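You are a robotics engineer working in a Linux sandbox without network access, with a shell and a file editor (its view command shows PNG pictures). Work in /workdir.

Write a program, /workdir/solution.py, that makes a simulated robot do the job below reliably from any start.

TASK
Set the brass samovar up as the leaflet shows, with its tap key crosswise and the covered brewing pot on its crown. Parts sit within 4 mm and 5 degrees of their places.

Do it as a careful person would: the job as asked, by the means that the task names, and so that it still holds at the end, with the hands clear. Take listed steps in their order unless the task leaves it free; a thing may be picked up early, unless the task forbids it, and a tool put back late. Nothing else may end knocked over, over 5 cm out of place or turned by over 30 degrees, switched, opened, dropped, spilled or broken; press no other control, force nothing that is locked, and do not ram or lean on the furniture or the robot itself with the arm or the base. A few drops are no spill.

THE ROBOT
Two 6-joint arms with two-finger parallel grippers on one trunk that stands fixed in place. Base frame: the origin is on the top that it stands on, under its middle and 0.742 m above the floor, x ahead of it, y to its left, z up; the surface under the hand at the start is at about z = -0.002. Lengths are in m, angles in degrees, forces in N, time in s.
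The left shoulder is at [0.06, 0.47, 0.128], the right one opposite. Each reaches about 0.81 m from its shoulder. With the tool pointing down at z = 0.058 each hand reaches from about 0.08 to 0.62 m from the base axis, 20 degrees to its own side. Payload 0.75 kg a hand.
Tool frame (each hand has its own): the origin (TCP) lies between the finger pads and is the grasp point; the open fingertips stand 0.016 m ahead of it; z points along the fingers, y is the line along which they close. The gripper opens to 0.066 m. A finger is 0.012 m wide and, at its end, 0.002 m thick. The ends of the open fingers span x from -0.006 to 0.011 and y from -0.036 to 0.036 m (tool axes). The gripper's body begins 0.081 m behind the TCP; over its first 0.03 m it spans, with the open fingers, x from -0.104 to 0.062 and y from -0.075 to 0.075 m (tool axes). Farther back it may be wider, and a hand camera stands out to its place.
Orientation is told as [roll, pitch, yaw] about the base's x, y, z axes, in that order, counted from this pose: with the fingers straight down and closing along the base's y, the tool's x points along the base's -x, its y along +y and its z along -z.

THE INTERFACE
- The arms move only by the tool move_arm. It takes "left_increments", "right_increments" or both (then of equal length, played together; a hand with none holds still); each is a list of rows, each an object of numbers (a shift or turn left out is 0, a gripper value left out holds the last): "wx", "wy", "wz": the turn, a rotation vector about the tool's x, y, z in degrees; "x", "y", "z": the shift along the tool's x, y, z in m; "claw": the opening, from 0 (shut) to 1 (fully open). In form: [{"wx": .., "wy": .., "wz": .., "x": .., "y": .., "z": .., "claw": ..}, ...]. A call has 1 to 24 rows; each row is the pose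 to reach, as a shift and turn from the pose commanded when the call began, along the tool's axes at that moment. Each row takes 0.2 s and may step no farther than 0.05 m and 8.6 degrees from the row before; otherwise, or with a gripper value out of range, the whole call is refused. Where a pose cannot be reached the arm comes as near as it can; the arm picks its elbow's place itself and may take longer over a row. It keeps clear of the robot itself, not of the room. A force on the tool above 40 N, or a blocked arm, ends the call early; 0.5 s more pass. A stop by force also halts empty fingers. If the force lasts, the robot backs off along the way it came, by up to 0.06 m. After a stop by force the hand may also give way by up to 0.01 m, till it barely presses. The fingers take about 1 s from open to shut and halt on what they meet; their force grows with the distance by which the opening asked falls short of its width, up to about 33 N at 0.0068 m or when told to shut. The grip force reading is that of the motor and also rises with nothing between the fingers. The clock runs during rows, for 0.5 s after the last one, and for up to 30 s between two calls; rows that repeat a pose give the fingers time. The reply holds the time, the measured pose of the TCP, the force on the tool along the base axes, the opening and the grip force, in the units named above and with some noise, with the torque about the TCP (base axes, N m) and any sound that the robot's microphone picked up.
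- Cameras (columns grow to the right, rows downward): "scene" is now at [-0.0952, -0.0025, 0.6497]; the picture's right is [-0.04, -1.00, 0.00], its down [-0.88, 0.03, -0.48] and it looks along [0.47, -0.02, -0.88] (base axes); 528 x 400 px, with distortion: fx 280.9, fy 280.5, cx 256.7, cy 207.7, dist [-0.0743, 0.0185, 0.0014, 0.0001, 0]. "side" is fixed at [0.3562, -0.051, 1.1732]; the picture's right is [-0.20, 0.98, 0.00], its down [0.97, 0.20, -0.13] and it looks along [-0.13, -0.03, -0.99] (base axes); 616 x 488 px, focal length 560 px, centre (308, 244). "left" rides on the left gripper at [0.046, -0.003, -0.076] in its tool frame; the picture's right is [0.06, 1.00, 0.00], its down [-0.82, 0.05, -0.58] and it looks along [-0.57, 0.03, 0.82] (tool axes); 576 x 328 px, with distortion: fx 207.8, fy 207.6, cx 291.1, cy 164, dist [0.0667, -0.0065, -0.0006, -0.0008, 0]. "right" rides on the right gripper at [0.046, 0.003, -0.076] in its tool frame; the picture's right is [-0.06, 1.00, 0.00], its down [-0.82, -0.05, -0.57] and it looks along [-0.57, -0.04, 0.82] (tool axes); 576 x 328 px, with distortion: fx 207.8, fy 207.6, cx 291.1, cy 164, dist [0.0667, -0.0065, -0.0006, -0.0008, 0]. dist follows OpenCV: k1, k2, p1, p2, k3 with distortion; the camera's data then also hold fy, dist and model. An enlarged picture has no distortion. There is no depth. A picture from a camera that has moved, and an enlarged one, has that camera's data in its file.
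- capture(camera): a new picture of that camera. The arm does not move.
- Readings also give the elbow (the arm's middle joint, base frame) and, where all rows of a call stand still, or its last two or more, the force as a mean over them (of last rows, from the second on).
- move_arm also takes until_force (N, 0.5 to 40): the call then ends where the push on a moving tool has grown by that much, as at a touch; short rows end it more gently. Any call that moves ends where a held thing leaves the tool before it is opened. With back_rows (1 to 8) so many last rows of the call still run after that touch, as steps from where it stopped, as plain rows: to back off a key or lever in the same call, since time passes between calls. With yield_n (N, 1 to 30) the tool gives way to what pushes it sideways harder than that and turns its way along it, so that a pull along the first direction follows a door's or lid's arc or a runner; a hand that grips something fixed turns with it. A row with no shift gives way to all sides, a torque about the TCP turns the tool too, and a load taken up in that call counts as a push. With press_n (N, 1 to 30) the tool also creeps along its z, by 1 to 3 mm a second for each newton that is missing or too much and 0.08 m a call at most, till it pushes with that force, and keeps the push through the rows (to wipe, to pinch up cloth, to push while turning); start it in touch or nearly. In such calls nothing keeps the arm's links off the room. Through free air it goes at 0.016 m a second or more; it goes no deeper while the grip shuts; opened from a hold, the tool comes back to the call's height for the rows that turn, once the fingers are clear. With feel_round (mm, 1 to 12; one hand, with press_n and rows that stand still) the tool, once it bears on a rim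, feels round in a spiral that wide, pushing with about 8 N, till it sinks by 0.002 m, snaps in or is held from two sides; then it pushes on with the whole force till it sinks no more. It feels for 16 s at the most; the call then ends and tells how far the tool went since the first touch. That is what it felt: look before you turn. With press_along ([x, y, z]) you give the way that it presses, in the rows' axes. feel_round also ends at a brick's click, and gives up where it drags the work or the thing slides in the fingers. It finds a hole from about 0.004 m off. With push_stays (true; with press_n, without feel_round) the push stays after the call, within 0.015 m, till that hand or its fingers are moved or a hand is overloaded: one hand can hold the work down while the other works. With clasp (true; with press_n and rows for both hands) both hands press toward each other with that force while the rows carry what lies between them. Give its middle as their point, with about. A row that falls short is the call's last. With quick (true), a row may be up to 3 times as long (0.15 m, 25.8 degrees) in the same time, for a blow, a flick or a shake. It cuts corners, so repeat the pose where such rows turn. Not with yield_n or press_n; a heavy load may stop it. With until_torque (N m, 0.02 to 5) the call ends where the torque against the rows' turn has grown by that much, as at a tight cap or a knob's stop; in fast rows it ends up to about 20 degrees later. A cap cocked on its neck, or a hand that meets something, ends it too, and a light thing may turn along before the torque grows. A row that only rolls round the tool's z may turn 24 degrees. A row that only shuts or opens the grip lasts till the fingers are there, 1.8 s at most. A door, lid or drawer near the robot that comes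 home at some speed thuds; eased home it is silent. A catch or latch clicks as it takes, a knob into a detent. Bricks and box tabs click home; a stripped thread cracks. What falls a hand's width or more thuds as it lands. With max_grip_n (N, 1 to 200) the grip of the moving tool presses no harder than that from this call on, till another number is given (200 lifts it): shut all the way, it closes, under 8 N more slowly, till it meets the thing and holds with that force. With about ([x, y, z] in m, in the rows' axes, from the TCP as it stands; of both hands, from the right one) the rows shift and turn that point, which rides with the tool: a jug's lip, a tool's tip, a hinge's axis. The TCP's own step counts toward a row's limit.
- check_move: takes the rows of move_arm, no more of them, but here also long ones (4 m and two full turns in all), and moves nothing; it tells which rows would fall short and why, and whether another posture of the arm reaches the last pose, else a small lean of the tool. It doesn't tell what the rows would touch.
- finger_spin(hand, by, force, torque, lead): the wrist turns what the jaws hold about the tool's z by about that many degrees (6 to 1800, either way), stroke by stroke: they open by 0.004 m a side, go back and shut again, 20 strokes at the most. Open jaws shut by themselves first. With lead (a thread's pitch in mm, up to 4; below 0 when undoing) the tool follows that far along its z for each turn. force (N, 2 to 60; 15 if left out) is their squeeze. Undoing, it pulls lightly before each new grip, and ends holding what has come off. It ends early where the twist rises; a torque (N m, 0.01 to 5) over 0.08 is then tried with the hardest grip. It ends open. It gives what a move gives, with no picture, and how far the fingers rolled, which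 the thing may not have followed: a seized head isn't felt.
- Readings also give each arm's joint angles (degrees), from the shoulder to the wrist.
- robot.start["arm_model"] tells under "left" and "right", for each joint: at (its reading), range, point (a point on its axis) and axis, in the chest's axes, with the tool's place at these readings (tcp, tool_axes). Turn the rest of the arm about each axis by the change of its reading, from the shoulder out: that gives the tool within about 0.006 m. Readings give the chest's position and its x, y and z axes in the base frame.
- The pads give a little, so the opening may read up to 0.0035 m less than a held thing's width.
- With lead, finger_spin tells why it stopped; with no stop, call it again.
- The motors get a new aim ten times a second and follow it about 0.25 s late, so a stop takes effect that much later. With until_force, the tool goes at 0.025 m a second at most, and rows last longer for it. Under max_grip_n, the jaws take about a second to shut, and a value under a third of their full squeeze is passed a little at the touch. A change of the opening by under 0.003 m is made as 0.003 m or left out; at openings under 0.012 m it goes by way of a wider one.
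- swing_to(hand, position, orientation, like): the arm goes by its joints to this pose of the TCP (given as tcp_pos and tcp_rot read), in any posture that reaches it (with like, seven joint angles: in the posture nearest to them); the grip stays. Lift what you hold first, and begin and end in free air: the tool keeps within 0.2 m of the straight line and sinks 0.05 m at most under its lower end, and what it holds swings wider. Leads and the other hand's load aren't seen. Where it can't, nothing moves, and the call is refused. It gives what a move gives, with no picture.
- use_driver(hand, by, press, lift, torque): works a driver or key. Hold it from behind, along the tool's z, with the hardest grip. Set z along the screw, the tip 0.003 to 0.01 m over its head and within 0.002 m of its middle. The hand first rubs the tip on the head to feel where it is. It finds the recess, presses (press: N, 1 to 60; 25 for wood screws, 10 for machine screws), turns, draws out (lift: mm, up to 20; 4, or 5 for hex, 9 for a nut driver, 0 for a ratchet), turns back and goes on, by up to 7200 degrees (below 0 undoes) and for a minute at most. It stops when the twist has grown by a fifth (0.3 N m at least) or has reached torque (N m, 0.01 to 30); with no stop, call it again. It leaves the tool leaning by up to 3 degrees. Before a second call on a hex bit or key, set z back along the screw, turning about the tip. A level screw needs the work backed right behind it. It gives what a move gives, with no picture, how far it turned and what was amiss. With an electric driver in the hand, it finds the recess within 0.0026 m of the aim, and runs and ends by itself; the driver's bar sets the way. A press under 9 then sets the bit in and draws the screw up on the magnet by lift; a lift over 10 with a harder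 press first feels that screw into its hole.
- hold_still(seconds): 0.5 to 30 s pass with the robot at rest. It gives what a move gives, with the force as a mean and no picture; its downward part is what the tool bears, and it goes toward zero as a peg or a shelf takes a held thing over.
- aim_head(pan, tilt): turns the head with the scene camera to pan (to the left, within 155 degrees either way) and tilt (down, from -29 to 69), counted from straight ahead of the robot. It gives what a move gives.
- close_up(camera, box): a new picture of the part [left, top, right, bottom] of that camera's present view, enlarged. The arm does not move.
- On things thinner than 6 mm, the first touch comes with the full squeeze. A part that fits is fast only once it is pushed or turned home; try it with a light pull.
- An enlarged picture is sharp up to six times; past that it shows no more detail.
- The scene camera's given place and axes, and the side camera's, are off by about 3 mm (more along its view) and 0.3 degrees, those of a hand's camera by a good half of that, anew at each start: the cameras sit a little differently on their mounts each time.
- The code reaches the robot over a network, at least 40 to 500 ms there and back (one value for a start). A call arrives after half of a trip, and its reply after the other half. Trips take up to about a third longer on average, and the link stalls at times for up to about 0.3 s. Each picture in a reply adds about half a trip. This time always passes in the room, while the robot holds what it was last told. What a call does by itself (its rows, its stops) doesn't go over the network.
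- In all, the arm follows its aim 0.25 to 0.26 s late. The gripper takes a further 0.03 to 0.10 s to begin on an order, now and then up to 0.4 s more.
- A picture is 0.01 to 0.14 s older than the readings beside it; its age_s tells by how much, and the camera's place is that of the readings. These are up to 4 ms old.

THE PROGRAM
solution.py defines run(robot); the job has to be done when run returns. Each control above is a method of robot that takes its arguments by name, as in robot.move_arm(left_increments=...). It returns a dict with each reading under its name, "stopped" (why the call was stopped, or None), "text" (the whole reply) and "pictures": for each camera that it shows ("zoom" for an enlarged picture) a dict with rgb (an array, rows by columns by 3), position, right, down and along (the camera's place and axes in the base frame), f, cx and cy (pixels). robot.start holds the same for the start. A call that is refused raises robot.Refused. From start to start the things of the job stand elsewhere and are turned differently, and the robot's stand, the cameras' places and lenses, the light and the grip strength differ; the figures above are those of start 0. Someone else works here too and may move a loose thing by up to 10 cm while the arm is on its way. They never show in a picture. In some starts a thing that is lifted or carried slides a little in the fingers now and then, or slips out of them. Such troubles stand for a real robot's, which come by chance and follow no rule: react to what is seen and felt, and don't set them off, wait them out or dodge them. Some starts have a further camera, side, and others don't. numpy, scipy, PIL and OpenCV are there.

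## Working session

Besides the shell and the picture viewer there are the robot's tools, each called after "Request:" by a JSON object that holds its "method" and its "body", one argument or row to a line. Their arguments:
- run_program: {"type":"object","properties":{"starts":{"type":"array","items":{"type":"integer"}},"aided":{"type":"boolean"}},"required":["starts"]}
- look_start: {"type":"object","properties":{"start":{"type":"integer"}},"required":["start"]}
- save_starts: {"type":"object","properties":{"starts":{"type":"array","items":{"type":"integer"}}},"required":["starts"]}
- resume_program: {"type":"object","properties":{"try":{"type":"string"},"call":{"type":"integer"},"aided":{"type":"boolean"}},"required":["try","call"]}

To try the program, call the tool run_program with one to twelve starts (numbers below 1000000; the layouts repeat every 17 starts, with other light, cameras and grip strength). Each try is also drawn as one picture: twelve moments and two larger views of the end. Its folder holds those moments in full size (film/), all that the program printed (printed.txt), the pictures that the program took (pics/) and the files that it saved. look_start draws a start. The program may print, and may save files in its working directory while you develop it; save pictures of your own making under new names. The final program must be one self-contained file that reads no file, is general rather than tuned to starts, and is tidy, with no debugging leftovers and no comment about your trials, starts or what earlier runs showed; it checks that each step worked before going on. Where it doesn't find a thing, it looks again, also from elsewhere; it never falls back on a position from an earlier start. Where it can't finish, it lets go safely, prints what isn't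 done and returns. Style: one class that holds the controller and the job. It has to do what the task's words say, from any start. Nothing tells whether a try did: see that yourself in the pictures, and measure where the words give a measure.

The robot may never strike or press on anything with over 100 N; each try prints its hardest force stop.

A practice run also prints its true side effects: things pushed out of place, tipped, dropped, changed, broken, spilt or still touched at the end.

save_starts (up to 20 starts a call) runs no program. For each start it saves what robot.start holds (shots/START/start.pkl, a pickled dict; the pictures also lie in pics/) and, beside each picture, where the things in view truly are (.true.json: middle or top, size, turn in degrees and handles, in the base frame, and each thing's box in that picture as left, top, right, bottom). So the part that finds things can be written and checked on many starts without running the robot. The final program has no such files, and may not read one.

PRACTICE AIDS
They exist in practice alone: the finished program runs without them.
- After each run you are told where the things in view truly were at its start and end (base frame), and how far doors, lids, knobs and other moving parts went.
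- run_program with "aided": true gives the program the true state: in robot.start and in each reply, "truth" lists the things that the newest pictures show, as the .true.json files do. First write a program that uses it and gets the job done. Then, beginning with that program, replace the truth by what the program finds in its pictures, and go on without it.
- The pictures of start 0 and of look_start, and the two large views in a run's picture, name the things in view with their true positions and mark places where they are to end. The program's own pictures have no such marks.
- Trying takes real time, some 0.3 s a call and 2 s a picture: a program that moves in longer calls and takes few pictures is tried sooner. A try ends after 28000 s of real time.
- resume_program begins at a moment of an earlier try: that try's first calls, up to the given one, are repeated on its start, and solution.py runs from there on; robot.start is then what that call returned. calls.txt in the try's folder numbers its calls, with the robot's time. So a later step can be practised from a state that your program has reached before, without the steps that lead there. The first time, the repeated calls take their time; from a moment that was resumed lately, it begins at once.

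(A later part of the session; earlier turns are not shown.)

View /workdir/tmp/a.png

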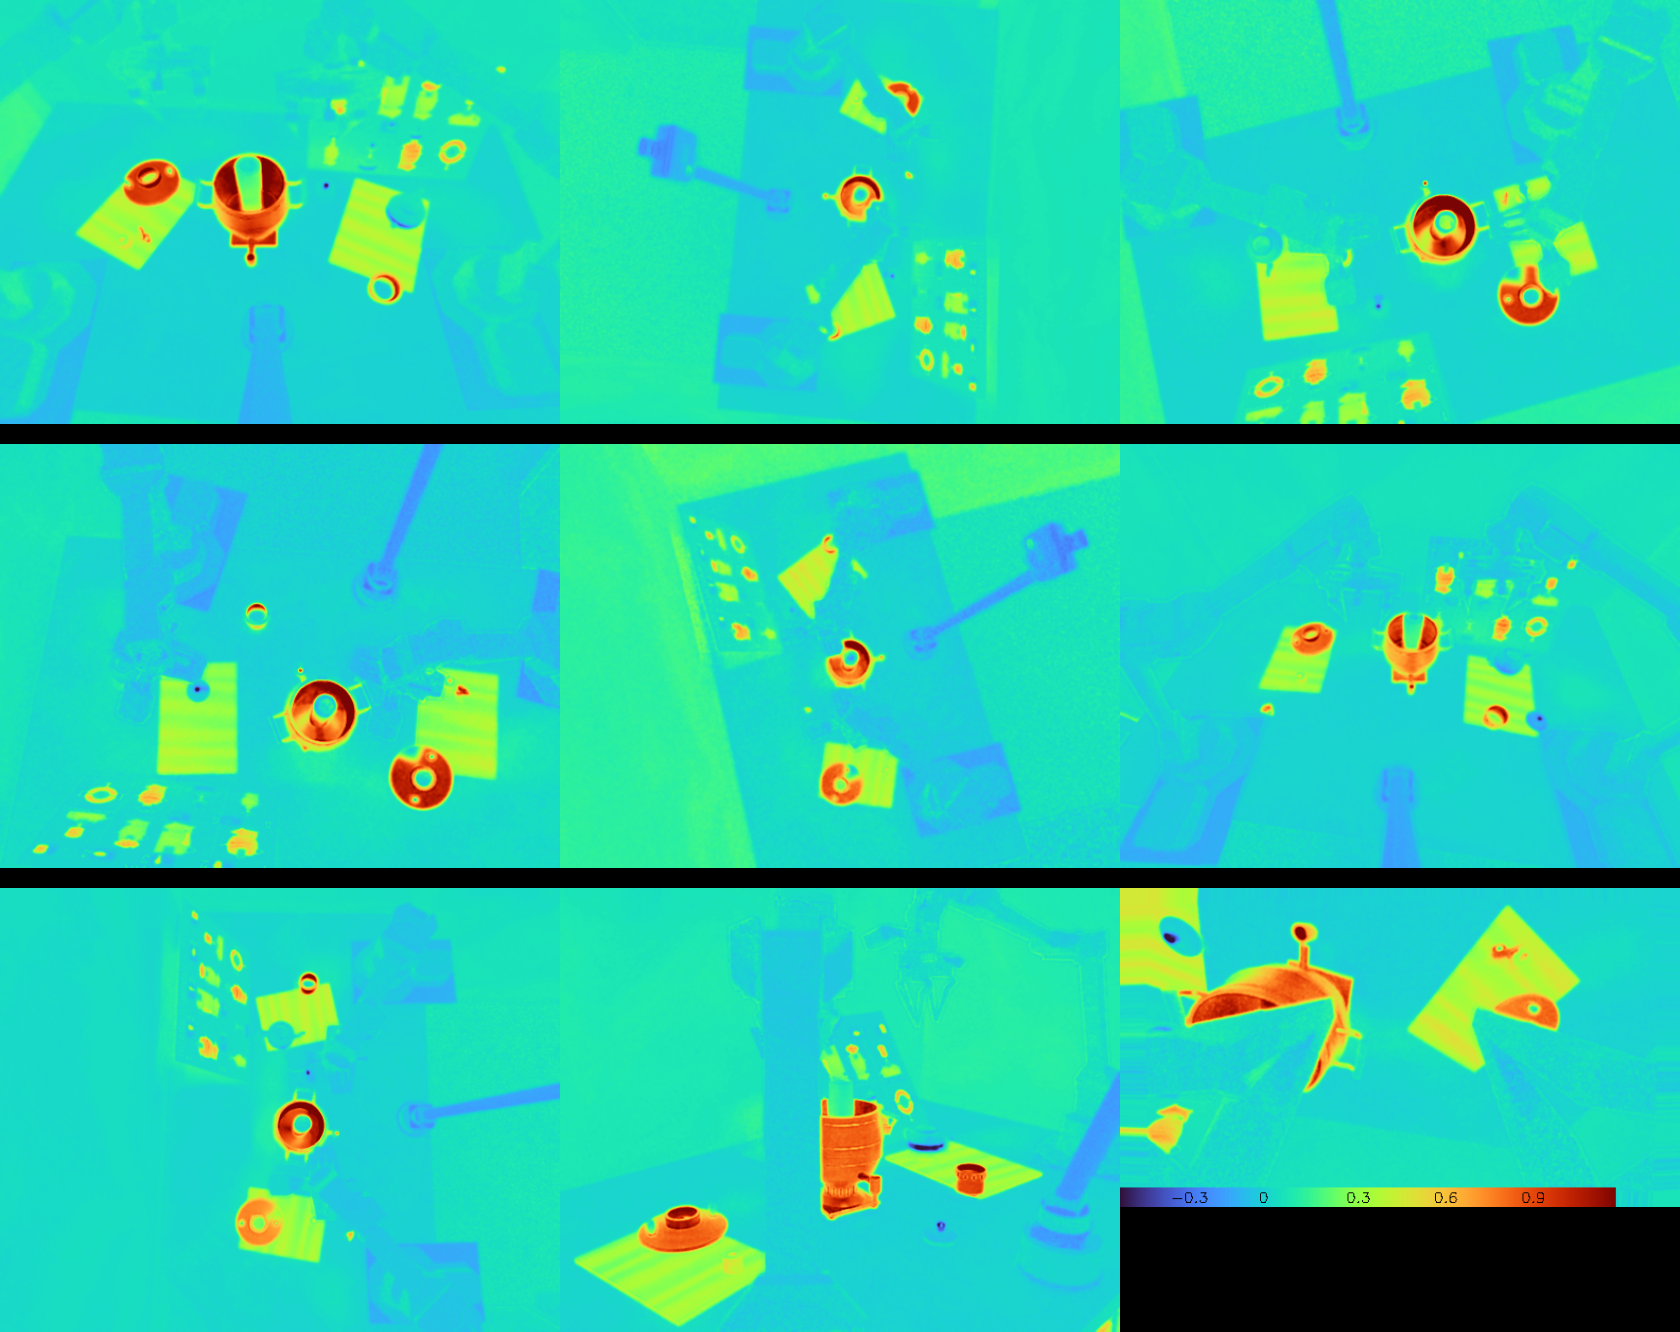

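```bash
cd /workdir && ls -la . src runs && cat src/a_geom.py src/b_shapes.py
```

```text
.:
total 380
drwxr-xr-x  8 agent agent   4096 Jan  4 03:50 .
drwxr-xr-x 22 root  root    4096 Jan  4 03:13 ..
-rw-r--r--  1 agent agent   3266 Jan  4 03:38 P.pkl
-rw-r--r--  1 agent agent 275142 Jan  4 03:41 cal.pkl
-rw-r--r--  1 agent agent   2068 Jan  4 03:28 devlib.py
-rw-r--r--  1 agent agent    625 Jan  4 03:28 exp1.py
-rw-r--r--  1 agent agent    521 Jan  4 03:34 exp2.py
-rw-r--r--  1 agent agent   1311 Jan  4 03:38 exp3.py
-rw-r--r--  1 agent agent   1754 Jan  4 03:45 exp4.py
-rw-r--r--  1 agent agent    273 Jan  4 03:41 lib.py
-rw-r--r--  1 agent agent    720 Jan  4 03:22 mont.py
-rw-r--r--  1 agent agent   5720 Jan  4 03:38 parm.py
drwxr-xr-x  2 agent agent   4096 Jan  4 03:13 pics
-rw-r--r--  1 agent agent   1210 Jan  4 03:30 rect.py
-rw-r--r--  1 agent agent   2990 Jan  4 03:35 refine.py
drwxr-xr-x 15 agent agent   4096 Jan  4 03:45 runs
drwxr-xr-x 39 agent agent   4096 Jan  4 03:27 shots
-rw-r--r--  1 agent agent   3822 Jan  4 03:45 solution.py
drwxr-xr-x  2 agent agent   4096 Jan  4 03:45 src
drwxr-xr-x  3 agent agent   4096 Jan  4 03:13 start0
-rw-r--r--  1 agent agent    908 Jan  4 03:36 t1.py
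-rw-r--r--  1 agent agent   1797 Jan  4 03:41 t2.py
-rw-r--r--  1 agent agent   1871 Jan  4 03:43 t3.py
-rw-r--r--  1 agent agent    796 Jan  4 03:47 t4.py
-rw-r--r--  1 agent agent    957 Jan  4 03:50 t5.py
drwxr-xr-x  2 agent agent   4096 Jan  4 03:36 tmp

runs:
total 60
drwxr-xr-x 15 agent agent 4096 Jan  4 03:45 .
drwxr-xr-x  8 agent agent 4096 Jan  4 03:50 ..
drwxr-xr-x  4 agent agent 4096 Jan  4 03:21 002_start3
drwxr-xr-x  4 agent agent 4096 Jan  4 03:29 004_start11
drwxr-xr-x  4 agent agent 4096 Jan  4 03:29 004_start17
drwxr-xr-x  4 agent agent 4096 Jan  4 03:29 004_start21
drwxr-xr-x  4 agent agent 4096 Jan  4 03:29 004_start74
drwxr-xr-x  4 agent agent 4096 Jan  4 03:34 005_start16
drwxr-xr-x  4 agent agent 4096 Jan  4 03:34 005_start2
drwxr-xr-x  4 agent agent 4096 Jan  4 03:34 005_start8
drwxr-xr-x  4 agent agent 4096 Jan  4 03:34 005_start9
drwxr-xr-x  4 agent agent 4096 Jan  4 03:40 006_start13
drwxr-xr-x  4 agent agent 4096 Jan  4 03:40 006_start16
drwxr-xr-x  4 agent agent 4096 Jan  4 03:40 006_start2
drwxr-xr-x  4 agent agent 4096 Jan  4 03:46 007_start21

src:
total 36
drwxr-xr-x 2 agent agent 4096 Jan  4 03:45 .
drwxr-xr-x 8 agent agent 4096 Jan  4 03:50 ..
-rw-r--r-- 1 agent agent 8134 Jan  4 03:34 a_geom.py
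-rw-r--r-- 1 agent agent 3038 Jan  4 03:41 b_shapes.py
-rw-r--r-- 1 agent agent 8767 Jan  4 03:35 c_vision.py
-rw-r--r-- 1 agent agent 2866 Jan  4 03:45 d_arm.py
from types import SimpleNamespace

import cv2
import numpy as np
from scipy.spatial.transform import Rotation

MM = 1e-3
DEG = np.pi / 180
X, Y, Z = np.eye(3)


# ---------------------------------------------------------------- poses

def unit(v):
    v = np.asarray(v, float)
    return v / (np.linalg.norm(v, axis=-1, keepdims=True) + 1e-12)


def turn(vector):
    return cv2.Rodrigues(np.asarray(vector, float).reshape(3))[0]


def turn_of(R):
    return Rotation.from_matrix(R[:3, :3]).as_rotvec()


def pose(R=None, t=(0, 0, 0)):
    T = np.eye(4)
    if R is not None:
        T[:3, :3] = R
    T[:3, 3] = t
    return T


def inverse(T):
    return pose(T[:3, :3].T, -T[:3, :3].T @ T[:3, 3])


def carry(T, points):
    return np.asarray(points, float) @ T[:3, :3].T + T[:3, 3]


def nudged(T, step):
    """T shifted by step[:3] and turned about its own origin by step[3:6], along the outer axes."""
    return pose(turn(step[3:6]) @ T[:3, :3], T[:3, 3] + step[:3])


def gap(A, B):
    """The step that takes B to A."""
    return np.r_[A[:3, 3] - B[:3, 3], turn_of(A[:3, :3] @ B[:3, :3].T)]


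def swing(a, b):
    """The least turn that takes direction a to direction b."""
    a, b = unit(a), unit(b)
    axis = np.cross(a, b)
    if np.linalg.norm(axis) < 1e-9:
        axis = np.cross(a, X if abs(a[0]) < 0.9 else Y)
    return turn(unit(axis) * angle(a, b))


def angle(a, b):
    return float(np.arccos(np.clip(unit(a) @ unit(b), -1, 1)))


def heading(v):
    return float(np.arctan2(v[1], v[0]))


def wrap(a, period=2 * np.pi):
    return (a + period / 2) % period - period / 2


# ---------------------------------------------------------------- shapes

BRASS, WHITE, BLUE, BLACK, OTHER = range(5)


def lathe(profile, rings, colour, at=(0, 0, 0), axis=Z, step=2.0):
    """A turned piece. profile is [(r, z)] in mm, running up its outside; rings are the corners that show as lines."""
    F, at = swing(Z, axis), np.asarray(at, float)
    colours = colour if isinstance(colour, list) else [colour] * (len(profile) - 1)
    piece = SimpleNamespace(cones=[], blocks=[], edges=[], skin=[])
    for (r0, z0), (r1, z1), c in zip(profile, profile[1:], colours):
        z1 = z1 if abs(z1 - z0) > 0.02 else z0 + 0.02
        piece.cones.append(np.r_[at, F.ravel(), r0, z0, r1, z1, step])
        n = int(np.pi * (r0 + r1) * np.hypot(r1 - r0, z1 - z0) / (2.5 * step) ** 2) + 1
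        k = np.arange(n)
        u, a = 0.15 + 0.7 * (k + 0.5) / n, k * 2.39996
        out = np.c_[np.cos(a), np.sin(a), 0 * a]
        points = out * (r0 + u * (r1 - r0))[:, None] + np.outer(z0 + u * (z1 - z0), Z)
        normals = unit(out * (z1 - z0) - Z * (r1 - r0))
        piece.skin.append(np.c_[points @ F.T + at, normals @ F.T, np.full(n, c)])
    for ring in rings:
        r, z = profile[ring] if isinstance(ring, int) else ring
        a = np.linspace(0, 2 * np.pi, max(12, 4 * round(np.pi * round(r) / step / 2)), endpoint=False)
        points = np.c_[r * np.cos(a), r * np.sin(a), z + 0 * a]
        piece.edges.append(np.c_[points @ F.T + at, np.c_[-np.sin(a), np.cos(a), 0 * a] @ F.T])
    return piece


def rod(a, b, r, colour, rings=(), r_end=None, step=2.0):
    a, b = np.asarray(a, float), np.asarray(b, float)
    h = np.linalg.norm(b - a)
    return lathe([(0, 0), (r, 0), (r_end or r, h), (0, h)], rings, colour, a, b - a, step)


def plate(corners, half, colour, holes=(), step=2.0):
    """A convex plate. corners lie in its middle plane, anticlockwise about half, which leads to one face."""
    corners, half = np.asarray(corners, float), np.asarray(half, float)
    n, middle = unit(half), corners.mean(0)
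    piece = SimpleNamespace(cones=[], blocks=[], edges=[], skin=[])
    planes = [np.r_[s * n, s * n @ (middle + s * half)] for s in (1, -1)]
    lines = []
    for a, b in zip(corners, np.roll(corners, -1, 0)):
        out = unit(np.cross(b - a, n))
        planes.append(np.r_[out, out @ a])
        lines += [(a + half, b + half), (a - half, b - half), (a - half, a + half)]
        for u in (0.25, 0.5, 0.75):
            p = a + u * (b - a)
            piece.skin.append(np.r_[p, out, colour][None])
            piece.skin += [np.r_[p - out * step + s * half, s * n, colour][None] for s in (1, -1)]
    piece.blocks.append(np.array(planes))
    for a, b in lines:
        count = max(2, round(np.linalg.norm(b - a) / step))
        u = (np.arange(count) + 0.5) / count
        piece.edges.append(np.c_[a + np.outer(u, b - a), np.tile(unit(b - a), (count, 1))])
    for centre, r in holes:
        for s in (1, -1):
            piece.edges += lathe([(r, 0)], [0], colour, centre + s * half, n, step).edges
    return piece


def shape(*pieces):
    """Joins pieces. Lengths stay in mm at the nominal size."""
    def joined(field, width):
        rows = [np.atleast_2d(row) for piece in pieces for row in getattr(piece, field)]
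        return np.vstack(rows) if rows else np.zeros((0, width))

    cones, skin = joined("cones", 17), joined("skin", 7)
    r0, z0, r1, z1, step = cones[:, 12:].T
    counts = np.where(abs(z1 - z0) > 0.5, np.maximum(1, np.round(np.hypot(r1 - r0, z1 - z0) / step)), 0).astype(int)
    hull = np.vstack([joined("edges", 6)[:, :3], skin[:, :3]])
    middle = (hull.min(0) + hull.max(0)) / 2
    return SimpleNamespace(
        at=cones[:, :3], axes=cones[:, 3:12].reshape(-1, 3, 3), r0=r0, z0=z0, dr=r1 - r0, dz=z1 - z0,
        flank=np.repeat(np.arange(len(cones)), counts),
        flank_u=np.concatenate([(np.arange(n) + 0.5) / max(n, 1) for n in counts] + [[]]),
        blocks=[b for piece in pieces for b in piece.blocks], edges=joined("edges", 6), skin=skin, hull=hull,
        middle=middle, radius=np.linalg.norm(hull - middle, axis=1).max())


def hidden(form, points, eye, margin=0.8):
    """Which points the shape hides from the eye; all in the shape's own frame."""
    rays = eye - points
    length = np.linalg.norm(rays, axis=1)
    rays = rays / length[:, None]
    out = np.zeros(len(points), bool)
    if len(form.at):
        axes = form.axes.transpose(1, 2, 0).reshape(3, -1)
        o = (points @ axes).reshape(len(points), 3, -1) - np.einsum("ni,nij->jn", form.at, form.axes)
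        d = (rays @ axes).reshape(len(points), 3, -1)
        slope = form.dr / form.dz
        r, rd = form.r0 + slope * (o[:, 2] - form.z0), slope * d[:, 2]
        a = d[:, 0] ** 2 + d[:, 1] ** 2 - rd ** 2 + 1e-12
        b = o[:, 0] * d[:, 0] + o[:, 1] * d[:, 1] - r * rd
        square = b * b - a * (o[:, 0] ** 2 + o[:, 1] ** 2 - r * r)
        root = np.sqrt(np.maximum(square, 0))
        for t in ((-b - root) / a, (-b + root) / a):
            u = (o[:, 2] + t * d[:, 2] - form.z0) / form.dz
            out |= ((square > 0) & (t > margin) & (t < length[:, None]) & (u >= 0) & (u <= 1)).any(1)
    for planes in form.blocks:
        speed = rays @ planes[:, :3].T + 1e-12
        t = (planes[:, 3] - points @ planes[:, :3].T) / speed
        enter = np.maximum(np.where(speed < 0, t, -np.inf).max(1), margin / 4)
        out |= enter < np.minimum(np.where(speed > 0, t, np.inf).min(1), length)
    return out


def outline(form, eye):
    """Points and directions of the shape's lines as seen from the eye, and where to test whether they show."""
    i, u = form.flank, form.flank_u
    e = np.einsum("ni,nij->nj", eye - form.at[i], form.axes[i])
    cos = (form.r0[i] + form.dr[i] / form.dz[i] * (e[:, 2] - form.z0[i])) / (np.hypot(e[:, 0], e[:, 1]) + 1e-9)
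    keep = np.tile((abs(cos) < 0.97) & (form.dz[i] > 0), 2)
    half = np.arccos(np.clip(cos, -1, 1))
    a = (np.tile(np.arctan2(e[:, 1], e[:, 0]), 2) + np.r_[half, -half])[keep]
    i, u = np.tile(i, 2)[keep], np.tile(u, 2)[keep]
    out = form.axes[i, :, 0] * np.cos(a)[:, None] + form.axes[i, :, 1] * np.sin(a)[:, None]
    up, dr, dz = form.axes[i, :, 2], form.dr[i, None], form.dz[i, None]
    points = form.at[i] + out * (form.r0[i, None] + u[:, None] * dr) + up * (form.z0[i, None] + u[:, None] * dz)
    return (np.vstack([form.edges[:, :3], points]), np.vstack([form.edges[:, 3:], unit(out * dr + up * dz)]),
            np.vstack([form.edges[:, :3], points + 0.1 * unit(out * dz - up * dr)]))


def make_shapes():
    """The things at their nominal size. The samovar's tap points along -y, and the pot's spout along x."""
    both = (1, -1)
    body = [
        lathe([(0, 13), (43, 13), (31, 21), (31, 43), (59, 63), (73, 99.6), (75, 129.6), (67, 166.5), (66, 167),
               (66, 180), (62.8, 180), (62.8, 166), (70, 128), (52, 67), (0, 67)], [5, 6, 7, 9, 10], BRASS, step=4),
        lathe([(21.3, 67), (21.3, 223), (19.8, 226.2), (18.5, 226.2), (18.5, 67)], [2, 3], OTHER, step=2.5),
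        lathe([(0, 46), (4, 46), (5, 58), (10.4, 66), (10.4, 90), (6.8, 90), (6.8, 67), (0, 67)], [4, 5], BRASS,
              at=(0, -108, 0), step=1.5),
        rod((0, -60, 78), (0, -95, 78), 5.8, BRASS, step=3),
        plate([(-51.3, -51.3, 10.5), (51.3, -51.3, 10.5), (51.3, 51.3, 10.5), (-51.3, 51.3, 10.5)], (0, 0, 2.5), BRASS, step=6),
        *[rod((100 * s, -28.8, 152), (100 * s, 28.8, 152), 6.6, BLACK, (1, 2), step=2.5) for s in both],
        *[rod((66 * s, 25 * t, 142), (88 * s, 25 * t, 142), 2.8, BRASS, step=6) for s in both for t in both]]
    key = [
        lathe([(0, 0), (4, 0), (5.4, 3), (5.4, 22), (8.95, 22), (8.95, 25), (5, 28), (0, 28)], [1, 4, 5], BRASS, step=1.2),
        plate([(-5.2, 0, 28), (5.2, 0, 28), (15, 0, 36), (15, 0, 48), (0, 0, 58), (-15, 0, 48), (-15, 0, 36)],
              (0, -2.5, 0), BRASS, [((7, 0, 41), 3.9), ((-7, 0, 41), 3.9), ((0, 0, 50), 2.9)], step=1.5)]
    lid = [
        lathe([(57, 7), (57, 0), (60, 0), (60, 7), (67.9, 7), (67.9, 10), (26.45, 20), (26.45, 35), (22.45, 35),
               (22.45, 17), (57, 7)], [2, 4, 5, 6, 7, 8, 9], BRASS, step=3),
        *[lathe([(5, 13), (7.75, 21), (7.75, 32.5), (4.5, 37), (0, 37)], [0, 3], BLACK, at=(50 * s, 0, 0)) for s in both]]
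    crown = [lathe([(22.4, 0), (25.8, 0), (25.8, 22), (29, 29), (29, 42), (26, 42), (26, 29), (22.4, 22), (22.4, 0)],
                   [0, 1, 3, 4, 5, 6, 7], BRASS)]
    spout = [((40, 0, 23.6), 7.2), ((55.5, 0, 31.6), 5.7), ((59.8, 0, 50), 4.7), ((70, 0, 60), 3.9)]
    handle = [(-38, 0, 47.6), (-56.6, 0, 51.4), (-65.1, 0, 46.7), (-66.6, 0, 34.5), (-58.7, 0, 24.5), (-40, 0, 21.2)]
    pot = [
        lathe([(0, 0), (22.8, 0), (22.8, 5.3), (34, 12), (41.5, 27), (40, 41.8), (24.5, 55), (24.5, 61), (24.5, 64.8),
               (24.5, 66), (20.8, 66), (20.8, 55), (37, 40), (30, 12), (0, 8)], [1, 4, 5, 6, 7, 8, 9, 10, 11],
              [WHITE] * 4 + [BLUE, WHITE, WHITE, BLUE, WHITE, WHITE] + [OTHER] * 4, step=2.5),
        *[rod(a, b, r, WHITE, (2,) if b == spout[-1][0] else (), r_end) for (a, r), (b, r_end) in zip(spout, spout[1:])],
        *[rod(a, b, 3.9, WHITE) for a, b in zip(handle, handle[1:])]]
    cover = [lathe([(0, 0), (17.5, 0), (20, 3.4), (20, 7), (25.45, 7), (25.45, 10), (6, 15), (7.3, 18.5), (7.3, 27),
                    (4, 30), (0, 30)], [1, 4, 5, 6, 8, 9], [WHITE] * 6 + [BLUE] * 4, step=1.5)]
    return {name: shape(*pieces) for name, pieces in
            dict(samovar=body, key=key, lid=lid, crown=crown, pot=pot, cover=cover).items()}


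SHAPES = make_shapes()
```

```bash
cd /workdir && cat src/c_vision.py src/d_arm.py lib.py devlib.py
```

```text
# ---------------------------------------------------------------- pictures

def make_view(picture):
    """A picture as an ideal pinhole view; T is the camera's pose."""
    rgb = np.ascontiguousarray(picture["rgb"])
    f, cx, cy = picture["f"], picture["cx"] - 0.5, picture["cy"] - 0.5
    fy = picture.get("fy") or f
    if picture.get("dist") is not None:
        K = np.array([[f, 0, cx], [0, fy, cy], [0, 0, 1]])
        maps = cv2.initUndistortRectifyMap(K, np.asarray(picture["dist"], float), None, K, rgb.shape[1::-1], cv2.CV_32FC1)
        rgb = cv2.remap(rgb, *maps, cv2.INTER_CUBIC, borderMode=cv2.BORDER_REPLICATE)
    u, _, vt = np.linalg.svd(np.c_[picture["right"], picture["down"], picture["along"]])
    log = np.log(cv2.GaussianBlur(rgb.astype(np.float32), (0, 0), 0.8) + 20)
    return SimpleNamespace(T=pose(u @ vt, picture["position"]), f=np.array([f, fy]), c=np.array([cx, cy]), rgb=rgb,
                           log=log, size=np.array(rgb.shape[1::-1]), cache={})


def project(view, points):
    p = carry(inverse(view.T), points)
    return p[..., :2] / np.maximum(p[..., 2:], 1e-4) * view.f + view.c


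def inside(view, pixels, margin=2):
    return ((pixels >= margin) & (pixels <= view.size - 1 - margin)).all(-1)


def sight_ray(view, pixel):
    return view.T[:3, :3] @ unit(np.r_[(np.asarray(pixel) - view.c) / view.f, 1])


def shown_lines(view, form, T, size, screens=(), most=500):
    """The shape's lines that show in the view: their points in space, pixels and unit normals in the picture."""
    k = size * MM
    points, tangents, probes = outline(form, carry(inverse(T), view.T[:3, 3]) / k)
    keep = np.flatnonzero(inside(view, project(view, carry(T, points * k))))
    if len(keep) > 2 * most:
        keep = keep[np.linspace(0, len(keep) - 1, 2 * most).astype(int)]
    for other, at in [(form, T), *screens]:
        back = inverse(at)
        keep = keep[~hidden(other, carry(back @ T, probes[keep] * k) / k, carry(back, view.T[:3, 3]) / k)]
    world, tangents = carry(T, points[keep] * k), tangents[keep] @ T[:3, :3].T
    keep = abs((tangents * unit(world - view.T[:3, 3])).sum(1)) < 0.94
    world, tangents = world[keep], tangents[keep]
    pixels = project(view, world)
    along = unit(project(view, world + 1e-4 * tangents) - pixels)
    return world, pixels, np.c_[-along[:, 1], along[:, 0]]


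def find_edges(view, pixels, normals, reach):
    """For each line point, the signed distance to the likeliest edge of its direction, and that edge's clearness."""
    n = int(np.ceil(reach)) + 2
    steps = np.arange(-n, n + 1, dtype=np.float32)
    along = np.c_[normals[:, 1], -normals[:, 0]]
    strips = []
    for side in (-2, -1, 0, 1, 2):
        at = (pixels + side * along)[:, None] + steps[:, None] * normals[:, None]
        strips.append(cv2.remap(view.log, at.astype(np.float32), None, cv2.INTER_LINEAR, borderMode=cv2.BORDER_REPLICATE))
    strip = sum(strips) / 5
    across = np.linalg.norm(strip[:, 2:] - strip[:, :-2], axis=2) / 2
    lengthwise = np.linalg.norm(strips[4] + strips[3] - strips[1] - strips[0], axis=2)[:, 1:-1] / 6
    before, here, after = across[:, :-2], across[:, 1:-1], across[:, 2:]
    peak = (here >= before) & (here > after) & (lengthwise[:, 1:-1] < 0.45 * here)
    offset = steps[2:-2] + 0.5 * (before - after) / np.minimum(before + after - 2 * here, -1e-9) * peak
    clear = peak * here ** 2 / (here ** 2 + 0.03 ** 2)
    best = (clear * np.exp(-2 * (offset / reach) ** 2)).argmax(1)
    rows = np.arange(len(pixels))
    return offset[rows, best], clear[rows, best]


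def pixel_slopes(view, world, normals):
    """How far each line point's picture moves along its normal when the point moves in space."""
    p = carry(inverse(view.T), world)
    n = normals * view.f / p[:, 2:]
    return np.c_[n, -(n * p[:, :2]).sum(1) / p[:, 2]] @ view.T[:3, :3].T


def fit(views, form, T, size, spread, screens=(), reach=8, prior=None):
    """Fits the shape's lines to the views' edges. spread is the expected error of the shift, turn and size."""
    prior, size0 = T if prior is None else prior, size
    stiffness = np.diag(1 / np.asarray(spread, float) ** 2)
    information = np.zeros((7, 7))
    for r in [*np.repeat(np.geomspace(reach, 2, 5), 2), 2, 2]:
        information, pull = np.zeros((7, 7)), np.zeros(7)
        for view in views:
            world, pixels, normals = shown_lines(view, form, T, size, screens)
            if len(world) < 8:
                continue
            offset, clear = find_edges(view, pixels, normals, r)
            slope, arm = pixel_slopes(view, world, normals), world - T[:3, 3]
            J = np.c_[slope, np.cross(arm, slope), (slope * arm).sum(1) / size]
            w = clear / (1 + (offset / (0.4 * r)) ** 2) ** 2 / (0.4 * r) ** 2 * min(1, 120 / len(world))
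            information += J.T @ (J * w[:, None])
            pull += J.T @ (offset * w)
        step = np.linalg.solve(information + stiffness, pull + stiffness @ np.r_[gap(prior, T), size0 - size])
        T, size = nudged(T, step), size + step[6]
    return SimpleNamespace(T=T, size=size, information=information, **support(views, form, T, size, screens))


def support(views, form, T, size, screens=()):
    """match: the share of the shape's lines that lie on an edge. lines: how many points of them are in view."""
    hits = []
    for view in views:
        _, pixels, normals = shown_lines(view, form, T, size, screens)
        if len(pixels):
            offset, clear = find_edges(view, pixels, normals, 2.5)
            hits.append(np.minimum(2 * clear, 1) * np.exp(-(offset / 1.6) ** 4))
    hits = np.concatenate(hits + [[]])
    return dict(match=float(hits.mean()) if len(hits) else 0.0, lines=len(hits))


def reduced(view, factor):
    """The same view with fewer pixels."""
    if factor > 0.9:
        return view
    key = ("reduced", round(factor, 2))
    if key not in view.cache:
        size = np.maximum(np.round(view.size * key[1]).astype(int), 8)
        k = size / view.size
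        rgb = cv2.resize(view.rgb, tuple(size), interpolation=cv2.INTER_AREA)
        log = np.log(cv2.GaussianBlur(rgb.astype(np.float32), (0, 0), 0.6) + 20)
        view.cache[key] = SimpleNamespace(f=view.f * k, c=(view.c + 0.5) * k - 0.5, rgb=rgb, log=log, size=size, cache={})
    view.cache[key].T = view.T
    return view.cache[key]


def edge_maps(view):
    """For eight directions, how well an edge of that direction fits at each pixel, above what its surroundings give."""
    if "edges" not in view.cache:
        gx, gy = (cv2.Sobel(view.log, cv2.CV_32F, *order, scale=0.125) for order in ((1, 0), (0, 1)))
        xx, yy, xy = (gx * gx).sum(2), (gy * gy).sum(2), (gx * gy).sum(2)
        energy, twice = np.hypot(xx - yy, 2 * xy), np.arctan2(2 * xy, xx - yy)
        clear = energy / (energy + 0.03 ** 2 + 0.3 * cv2.dilate(energy, np.ones((3, 3))))
        maps = []
        for k in range(8):
            fits = cv2.GaussianBlur(clear * np.exp(4 * (np.cos(twice - k * np.pi / 4) - 1)), (0, 0), 0.7)
            fits = (fits + cv2.dilate(fits, np.ones((3, 3)))) / 2
            maps.append(fits - 0.5 * cv2.blur(fits, (15, 15)))
        view.cache["edges"] = np.float32(maps)
    return view.cache["edges"]


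def slide(maps, layers, pixels, reach):
    """The mean of maps[layer] over the pixels, for each shift of all of them by up to reach."""
    _, h, w = maps.shape
    total = np.zeros((2 * reach + 1, 2 * reach + 1), np.float32)
    for layer, (x, y) in zip(layers, np.round(pixels).astype(int) - reach):
        x0, y0 = max(x, 0), max(y, 0)
        part = maps[layer, y0:max(y + 2 * reach + 1, 0), x0:max(x + 2 * reach + 1, 0)]
        total[y0 - y:y0 - y + part.shape[0], x0 - x:x0 - x + part.shape[1]] += part
    return total / max(len(pixels), 1)


def best_shift(view, form, T, size, within, screens=(), width=50):
    """Slides the shape's picture over the view. Gives the best score and the pose that goes with that shift."""
    middle = carry(T, form.middle * size * MM)
    depth = carry(inverse(view.T), middle)[2]
    if depth < 0.03:
        return -1.0, T
    small = reduced(view, 2 ** (np.round(2 * np.log2(width * depth / (form.radius * size * MM * view.f[0]))) / 2))
    _, pixels, normals = shown_lines(small, form, T, size, screens, most=150)
    if len(pixels) < 12:
        return -1.0, T
    reach = int(np.clip(within * small.f[0] / depth, 2, 120))
    layers = np.round(np.arctan2(normals[:, 1], normals[:, 0]) * 8 / np.pi).astype(int) % 8
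    scores = slide(edge_maps(small), layers, pixels, reach)
    row, column = np.unravel_index(scores.argmax(), scores.shape)
    shift = view.T[:3, :2] @ ((np.array([column, row]) - reach) / small.f) * depth
    return float(scores.max()), nudged(T, np.r_[shift, 0, 0, 0])


# ---------------------------------------------------------------- arms

TOOL_DOWN = np.diag([-1.0, 1, -1])
CAMERA_TILT = 35 * DEG


def about(axis, angles):
    """Turns about the y (1) or z (2) axis for an array of angles."""
    i, j = (2, 0) if axis == 1 else (0, 1)
    R = np.zeros(np.shape(angles) + (3, 3))
    R[..., axis, axis] = 1
    R[..., i, i] = R[..., j, j] = np.cos(angles)
    R[..., j, i] = np.sin(angles)
    R[..., i, j] = -np.sin(angles)
    return R


def make_arm(hand, start):
    """The arm's measures. Its six joint angles q are counted so that both arms follow the same formulas."""
    model, moving = start["arm_model"][hand], [0, 1, 3, 4, 5, 6]
    points = np.array(model["point"])
    sign = np.sign(model["axis"][0][2]) ** np.array([1, 0, 0, 1, 0, 1])
    limits = np.sort(np.array(model["range"])[moving] * sign[:, None], axis=1) * DEG
    upper = points[3] - points[1]
    return SimpleNamespace(
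        hand=hand, moving=moving, sign=sign, low=limits[:, 0], high=limits[:, 1],
        shoulder=points[1] + np.round(start["chest position"], 3), upper=np.linalg.norm(upper),
        crook=angle(upper, Z) - model["at"][1] * DEG, fore=np.linalg.norm(points[5] - points[3]),
        tool=np.linalg.norm(model["tcp"] - points[5]))


def chain(arm, q):
    """The elbow, the wrist and the tool's pose for joint angles q (one row or many)."""
    q = np.asarray(q, float)
    waist = about(2, q[..., 0])
    elbow = arm.shoulder + arm.upper * (waist @ about(1, q[..., 1] + arm.crook))[..., 2]
    fore = waist @ about(1, q[..., 1] + q[..., 2])
    wrist = elbow + arm.fore * fore[..., 2]
    T = np.zeros(q.shape[:-1] + (4, 4))
    T[..., :3, :3] = fore @ about(2, q[..., 3]) @ about(1, q[..., 4]) @ about(2, q[..., 5])
    T[..., :3, 3], T[..., 3, 3] = wrist + arm.tool * T[..., :3, 2], 1
    return elbow, wrist, T


def tool_pose(arm, q):
    return chain(arm, q)[2]


def joints_for(arm, T):
    """Joint angles for the tool poses T with the elbow up and the wrist bent down; NaN where out of reach."""
    v = T[..., :3, 3] - arm.tool * T[..., :3, 2] - arm.shoulder
    out, length = np.hypot(v[..., 0], v[..., 1]), np.linalg.norm(v, axis=-1)
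    with np.errstate(invalid="ignore"):
        at_shoulder = np.arccos((arm.upper ** 2 + length ** 2 - arm.fore ** 2) / (2 * arm.upper * length))
        at_wrist = np.arccos((arm.fore ** 2 + length ** 2 - arm.upper ** 2) / (2 * arm.fore * length))
    waist, lean = np.arctan2(v[..., 1], v[..., 0]), np.arctan2(out, v[..., 2])
    shoulder, fore = lean - at_shoulder - arm.crook, lean + at_wrist
    W = np.swapaxes(about(2, waist) @ about(1, fore), -1, -2) @ T[..., :3, :3]
    return np.stack([waist, shoulder, fore - shoulder, np.arctan2(W[..., 1, 2], W[..., 0, 2]),
                     np.arccos(np.clip(W[..., 2, 2], -1, 1)), np.arctan2(W[..., 2, 1], -W[..., 2, 0])], axis=-1)
import glob as _g
for _f in sorted(_g.glob('/workdir/src/[a-e]_*.py')): exec(compile(open(_f).read(),_f,'exec'))
_s=open('/workdir/parm.py').read(); exec(_s[_s.index('import json'):])
import pickle,glob,sys,time
np.set_printoptions(precision=2,suppress=True,linewidth=200)
import numpy as np
from scipy.spatial.transform import Rotation as Rot
R0=np.diag([-1.,1,-1])
def rpy2R(r): return Rot.from_euler('xyz',r,degrees=True).as_matrix()@R0
def R2rpy(R): return Rot.from_matrix(R@R0).as_euler('xyz',degrees=True)
def proj(p,X):
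    d=np.atleast_2d(X)-p['position']
    x=d@p['right']/(d@p['along']); y=d@p['down']/(d@p['along'])
    if p.get('dist') is not None:
        k1,k2,p1,p2,k3=p['dist']; r2=x*x+y*y; g=1+k1*r2+k2*r2*r2
        x,y=x*g+2*p1*x*y+p2*(r2+2*x*x), y*g+p1*(r2+2*y*y)+2*p2*x*y
    return np.c_[x*p['f']+p['cx'],y*p.get('fy',p['f'])+p['cy']]
class Dev:
    def __init__(s,robot):
        s.r=robot; s.last=robot.start; s.pics=dict(robot.start['pictures'])
        s.cmd={h:(np.array(s.last[h+'_tcp_pos']),rpy2R(s.last[h+'_tcp_rot'])) for h in('left','right')}
    def goto(s,h,p,rpy,claw=None,step=0.04,**k):
        p=np.array(p,float); R=rpy2R(rpy) if np.shape(rpy)==(3,) else rpy
        p0,Ra=s.cmd[h]
        d=Ra.T@(p-p0); w=Rot.from_matrix(Ra.T@R).as_rotvec(degrees=True)
        n=int(max(1,np.ceil(np.linalg.norm(d)/step),np.ceil(np.linalg.norm(w)/8.0)))
        rows=[dict(zip(('x','y','z','wx','wy','wz'),map(float,np.r_[d,w]*i/n))) for i in range(1,n+1)]
        if claw is not None: rows[0]['claw']=claw
        s.last=s.r.move_arm(**{h+'_increments':rows},**k); s.cmd[h]=(p,R)
        if s.last['stopped']: print('STOP',s.last['stopped'])
        return s.last
    def swing(s,h,p,rpy):
        s.last=s.r.swing_to(hand=h,position=list(map(float,p)),orientation=list(map(float,rpy))); s.cmd[h]=(np.array(p,float),rpy2R(rpy))
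        return s.last
    def cap(s,c):
        s.pics[c]=s.r.capture(camera=c)['pictures'][c]; return s.pics[c]
    def zoom(s,c,X,rad):
        p=s.pics[c]; u=proj(p,np.array(X))[0]; r=rad*p['f']/((np.array(X)-p['position'])@p['along'])
        H,W=p['rgb'].shape[:2]
        b=[max(0,u[0]-r),max(0,u[1]-r),min(W,u[0]+r),min(H,u[1]+r)]
        try: return s.r.close_up(camera=c,box=[int(round(x)) for x in b])['pictures']['zoom']
        except s.r.Refused as e: print('refused',b,e)
```

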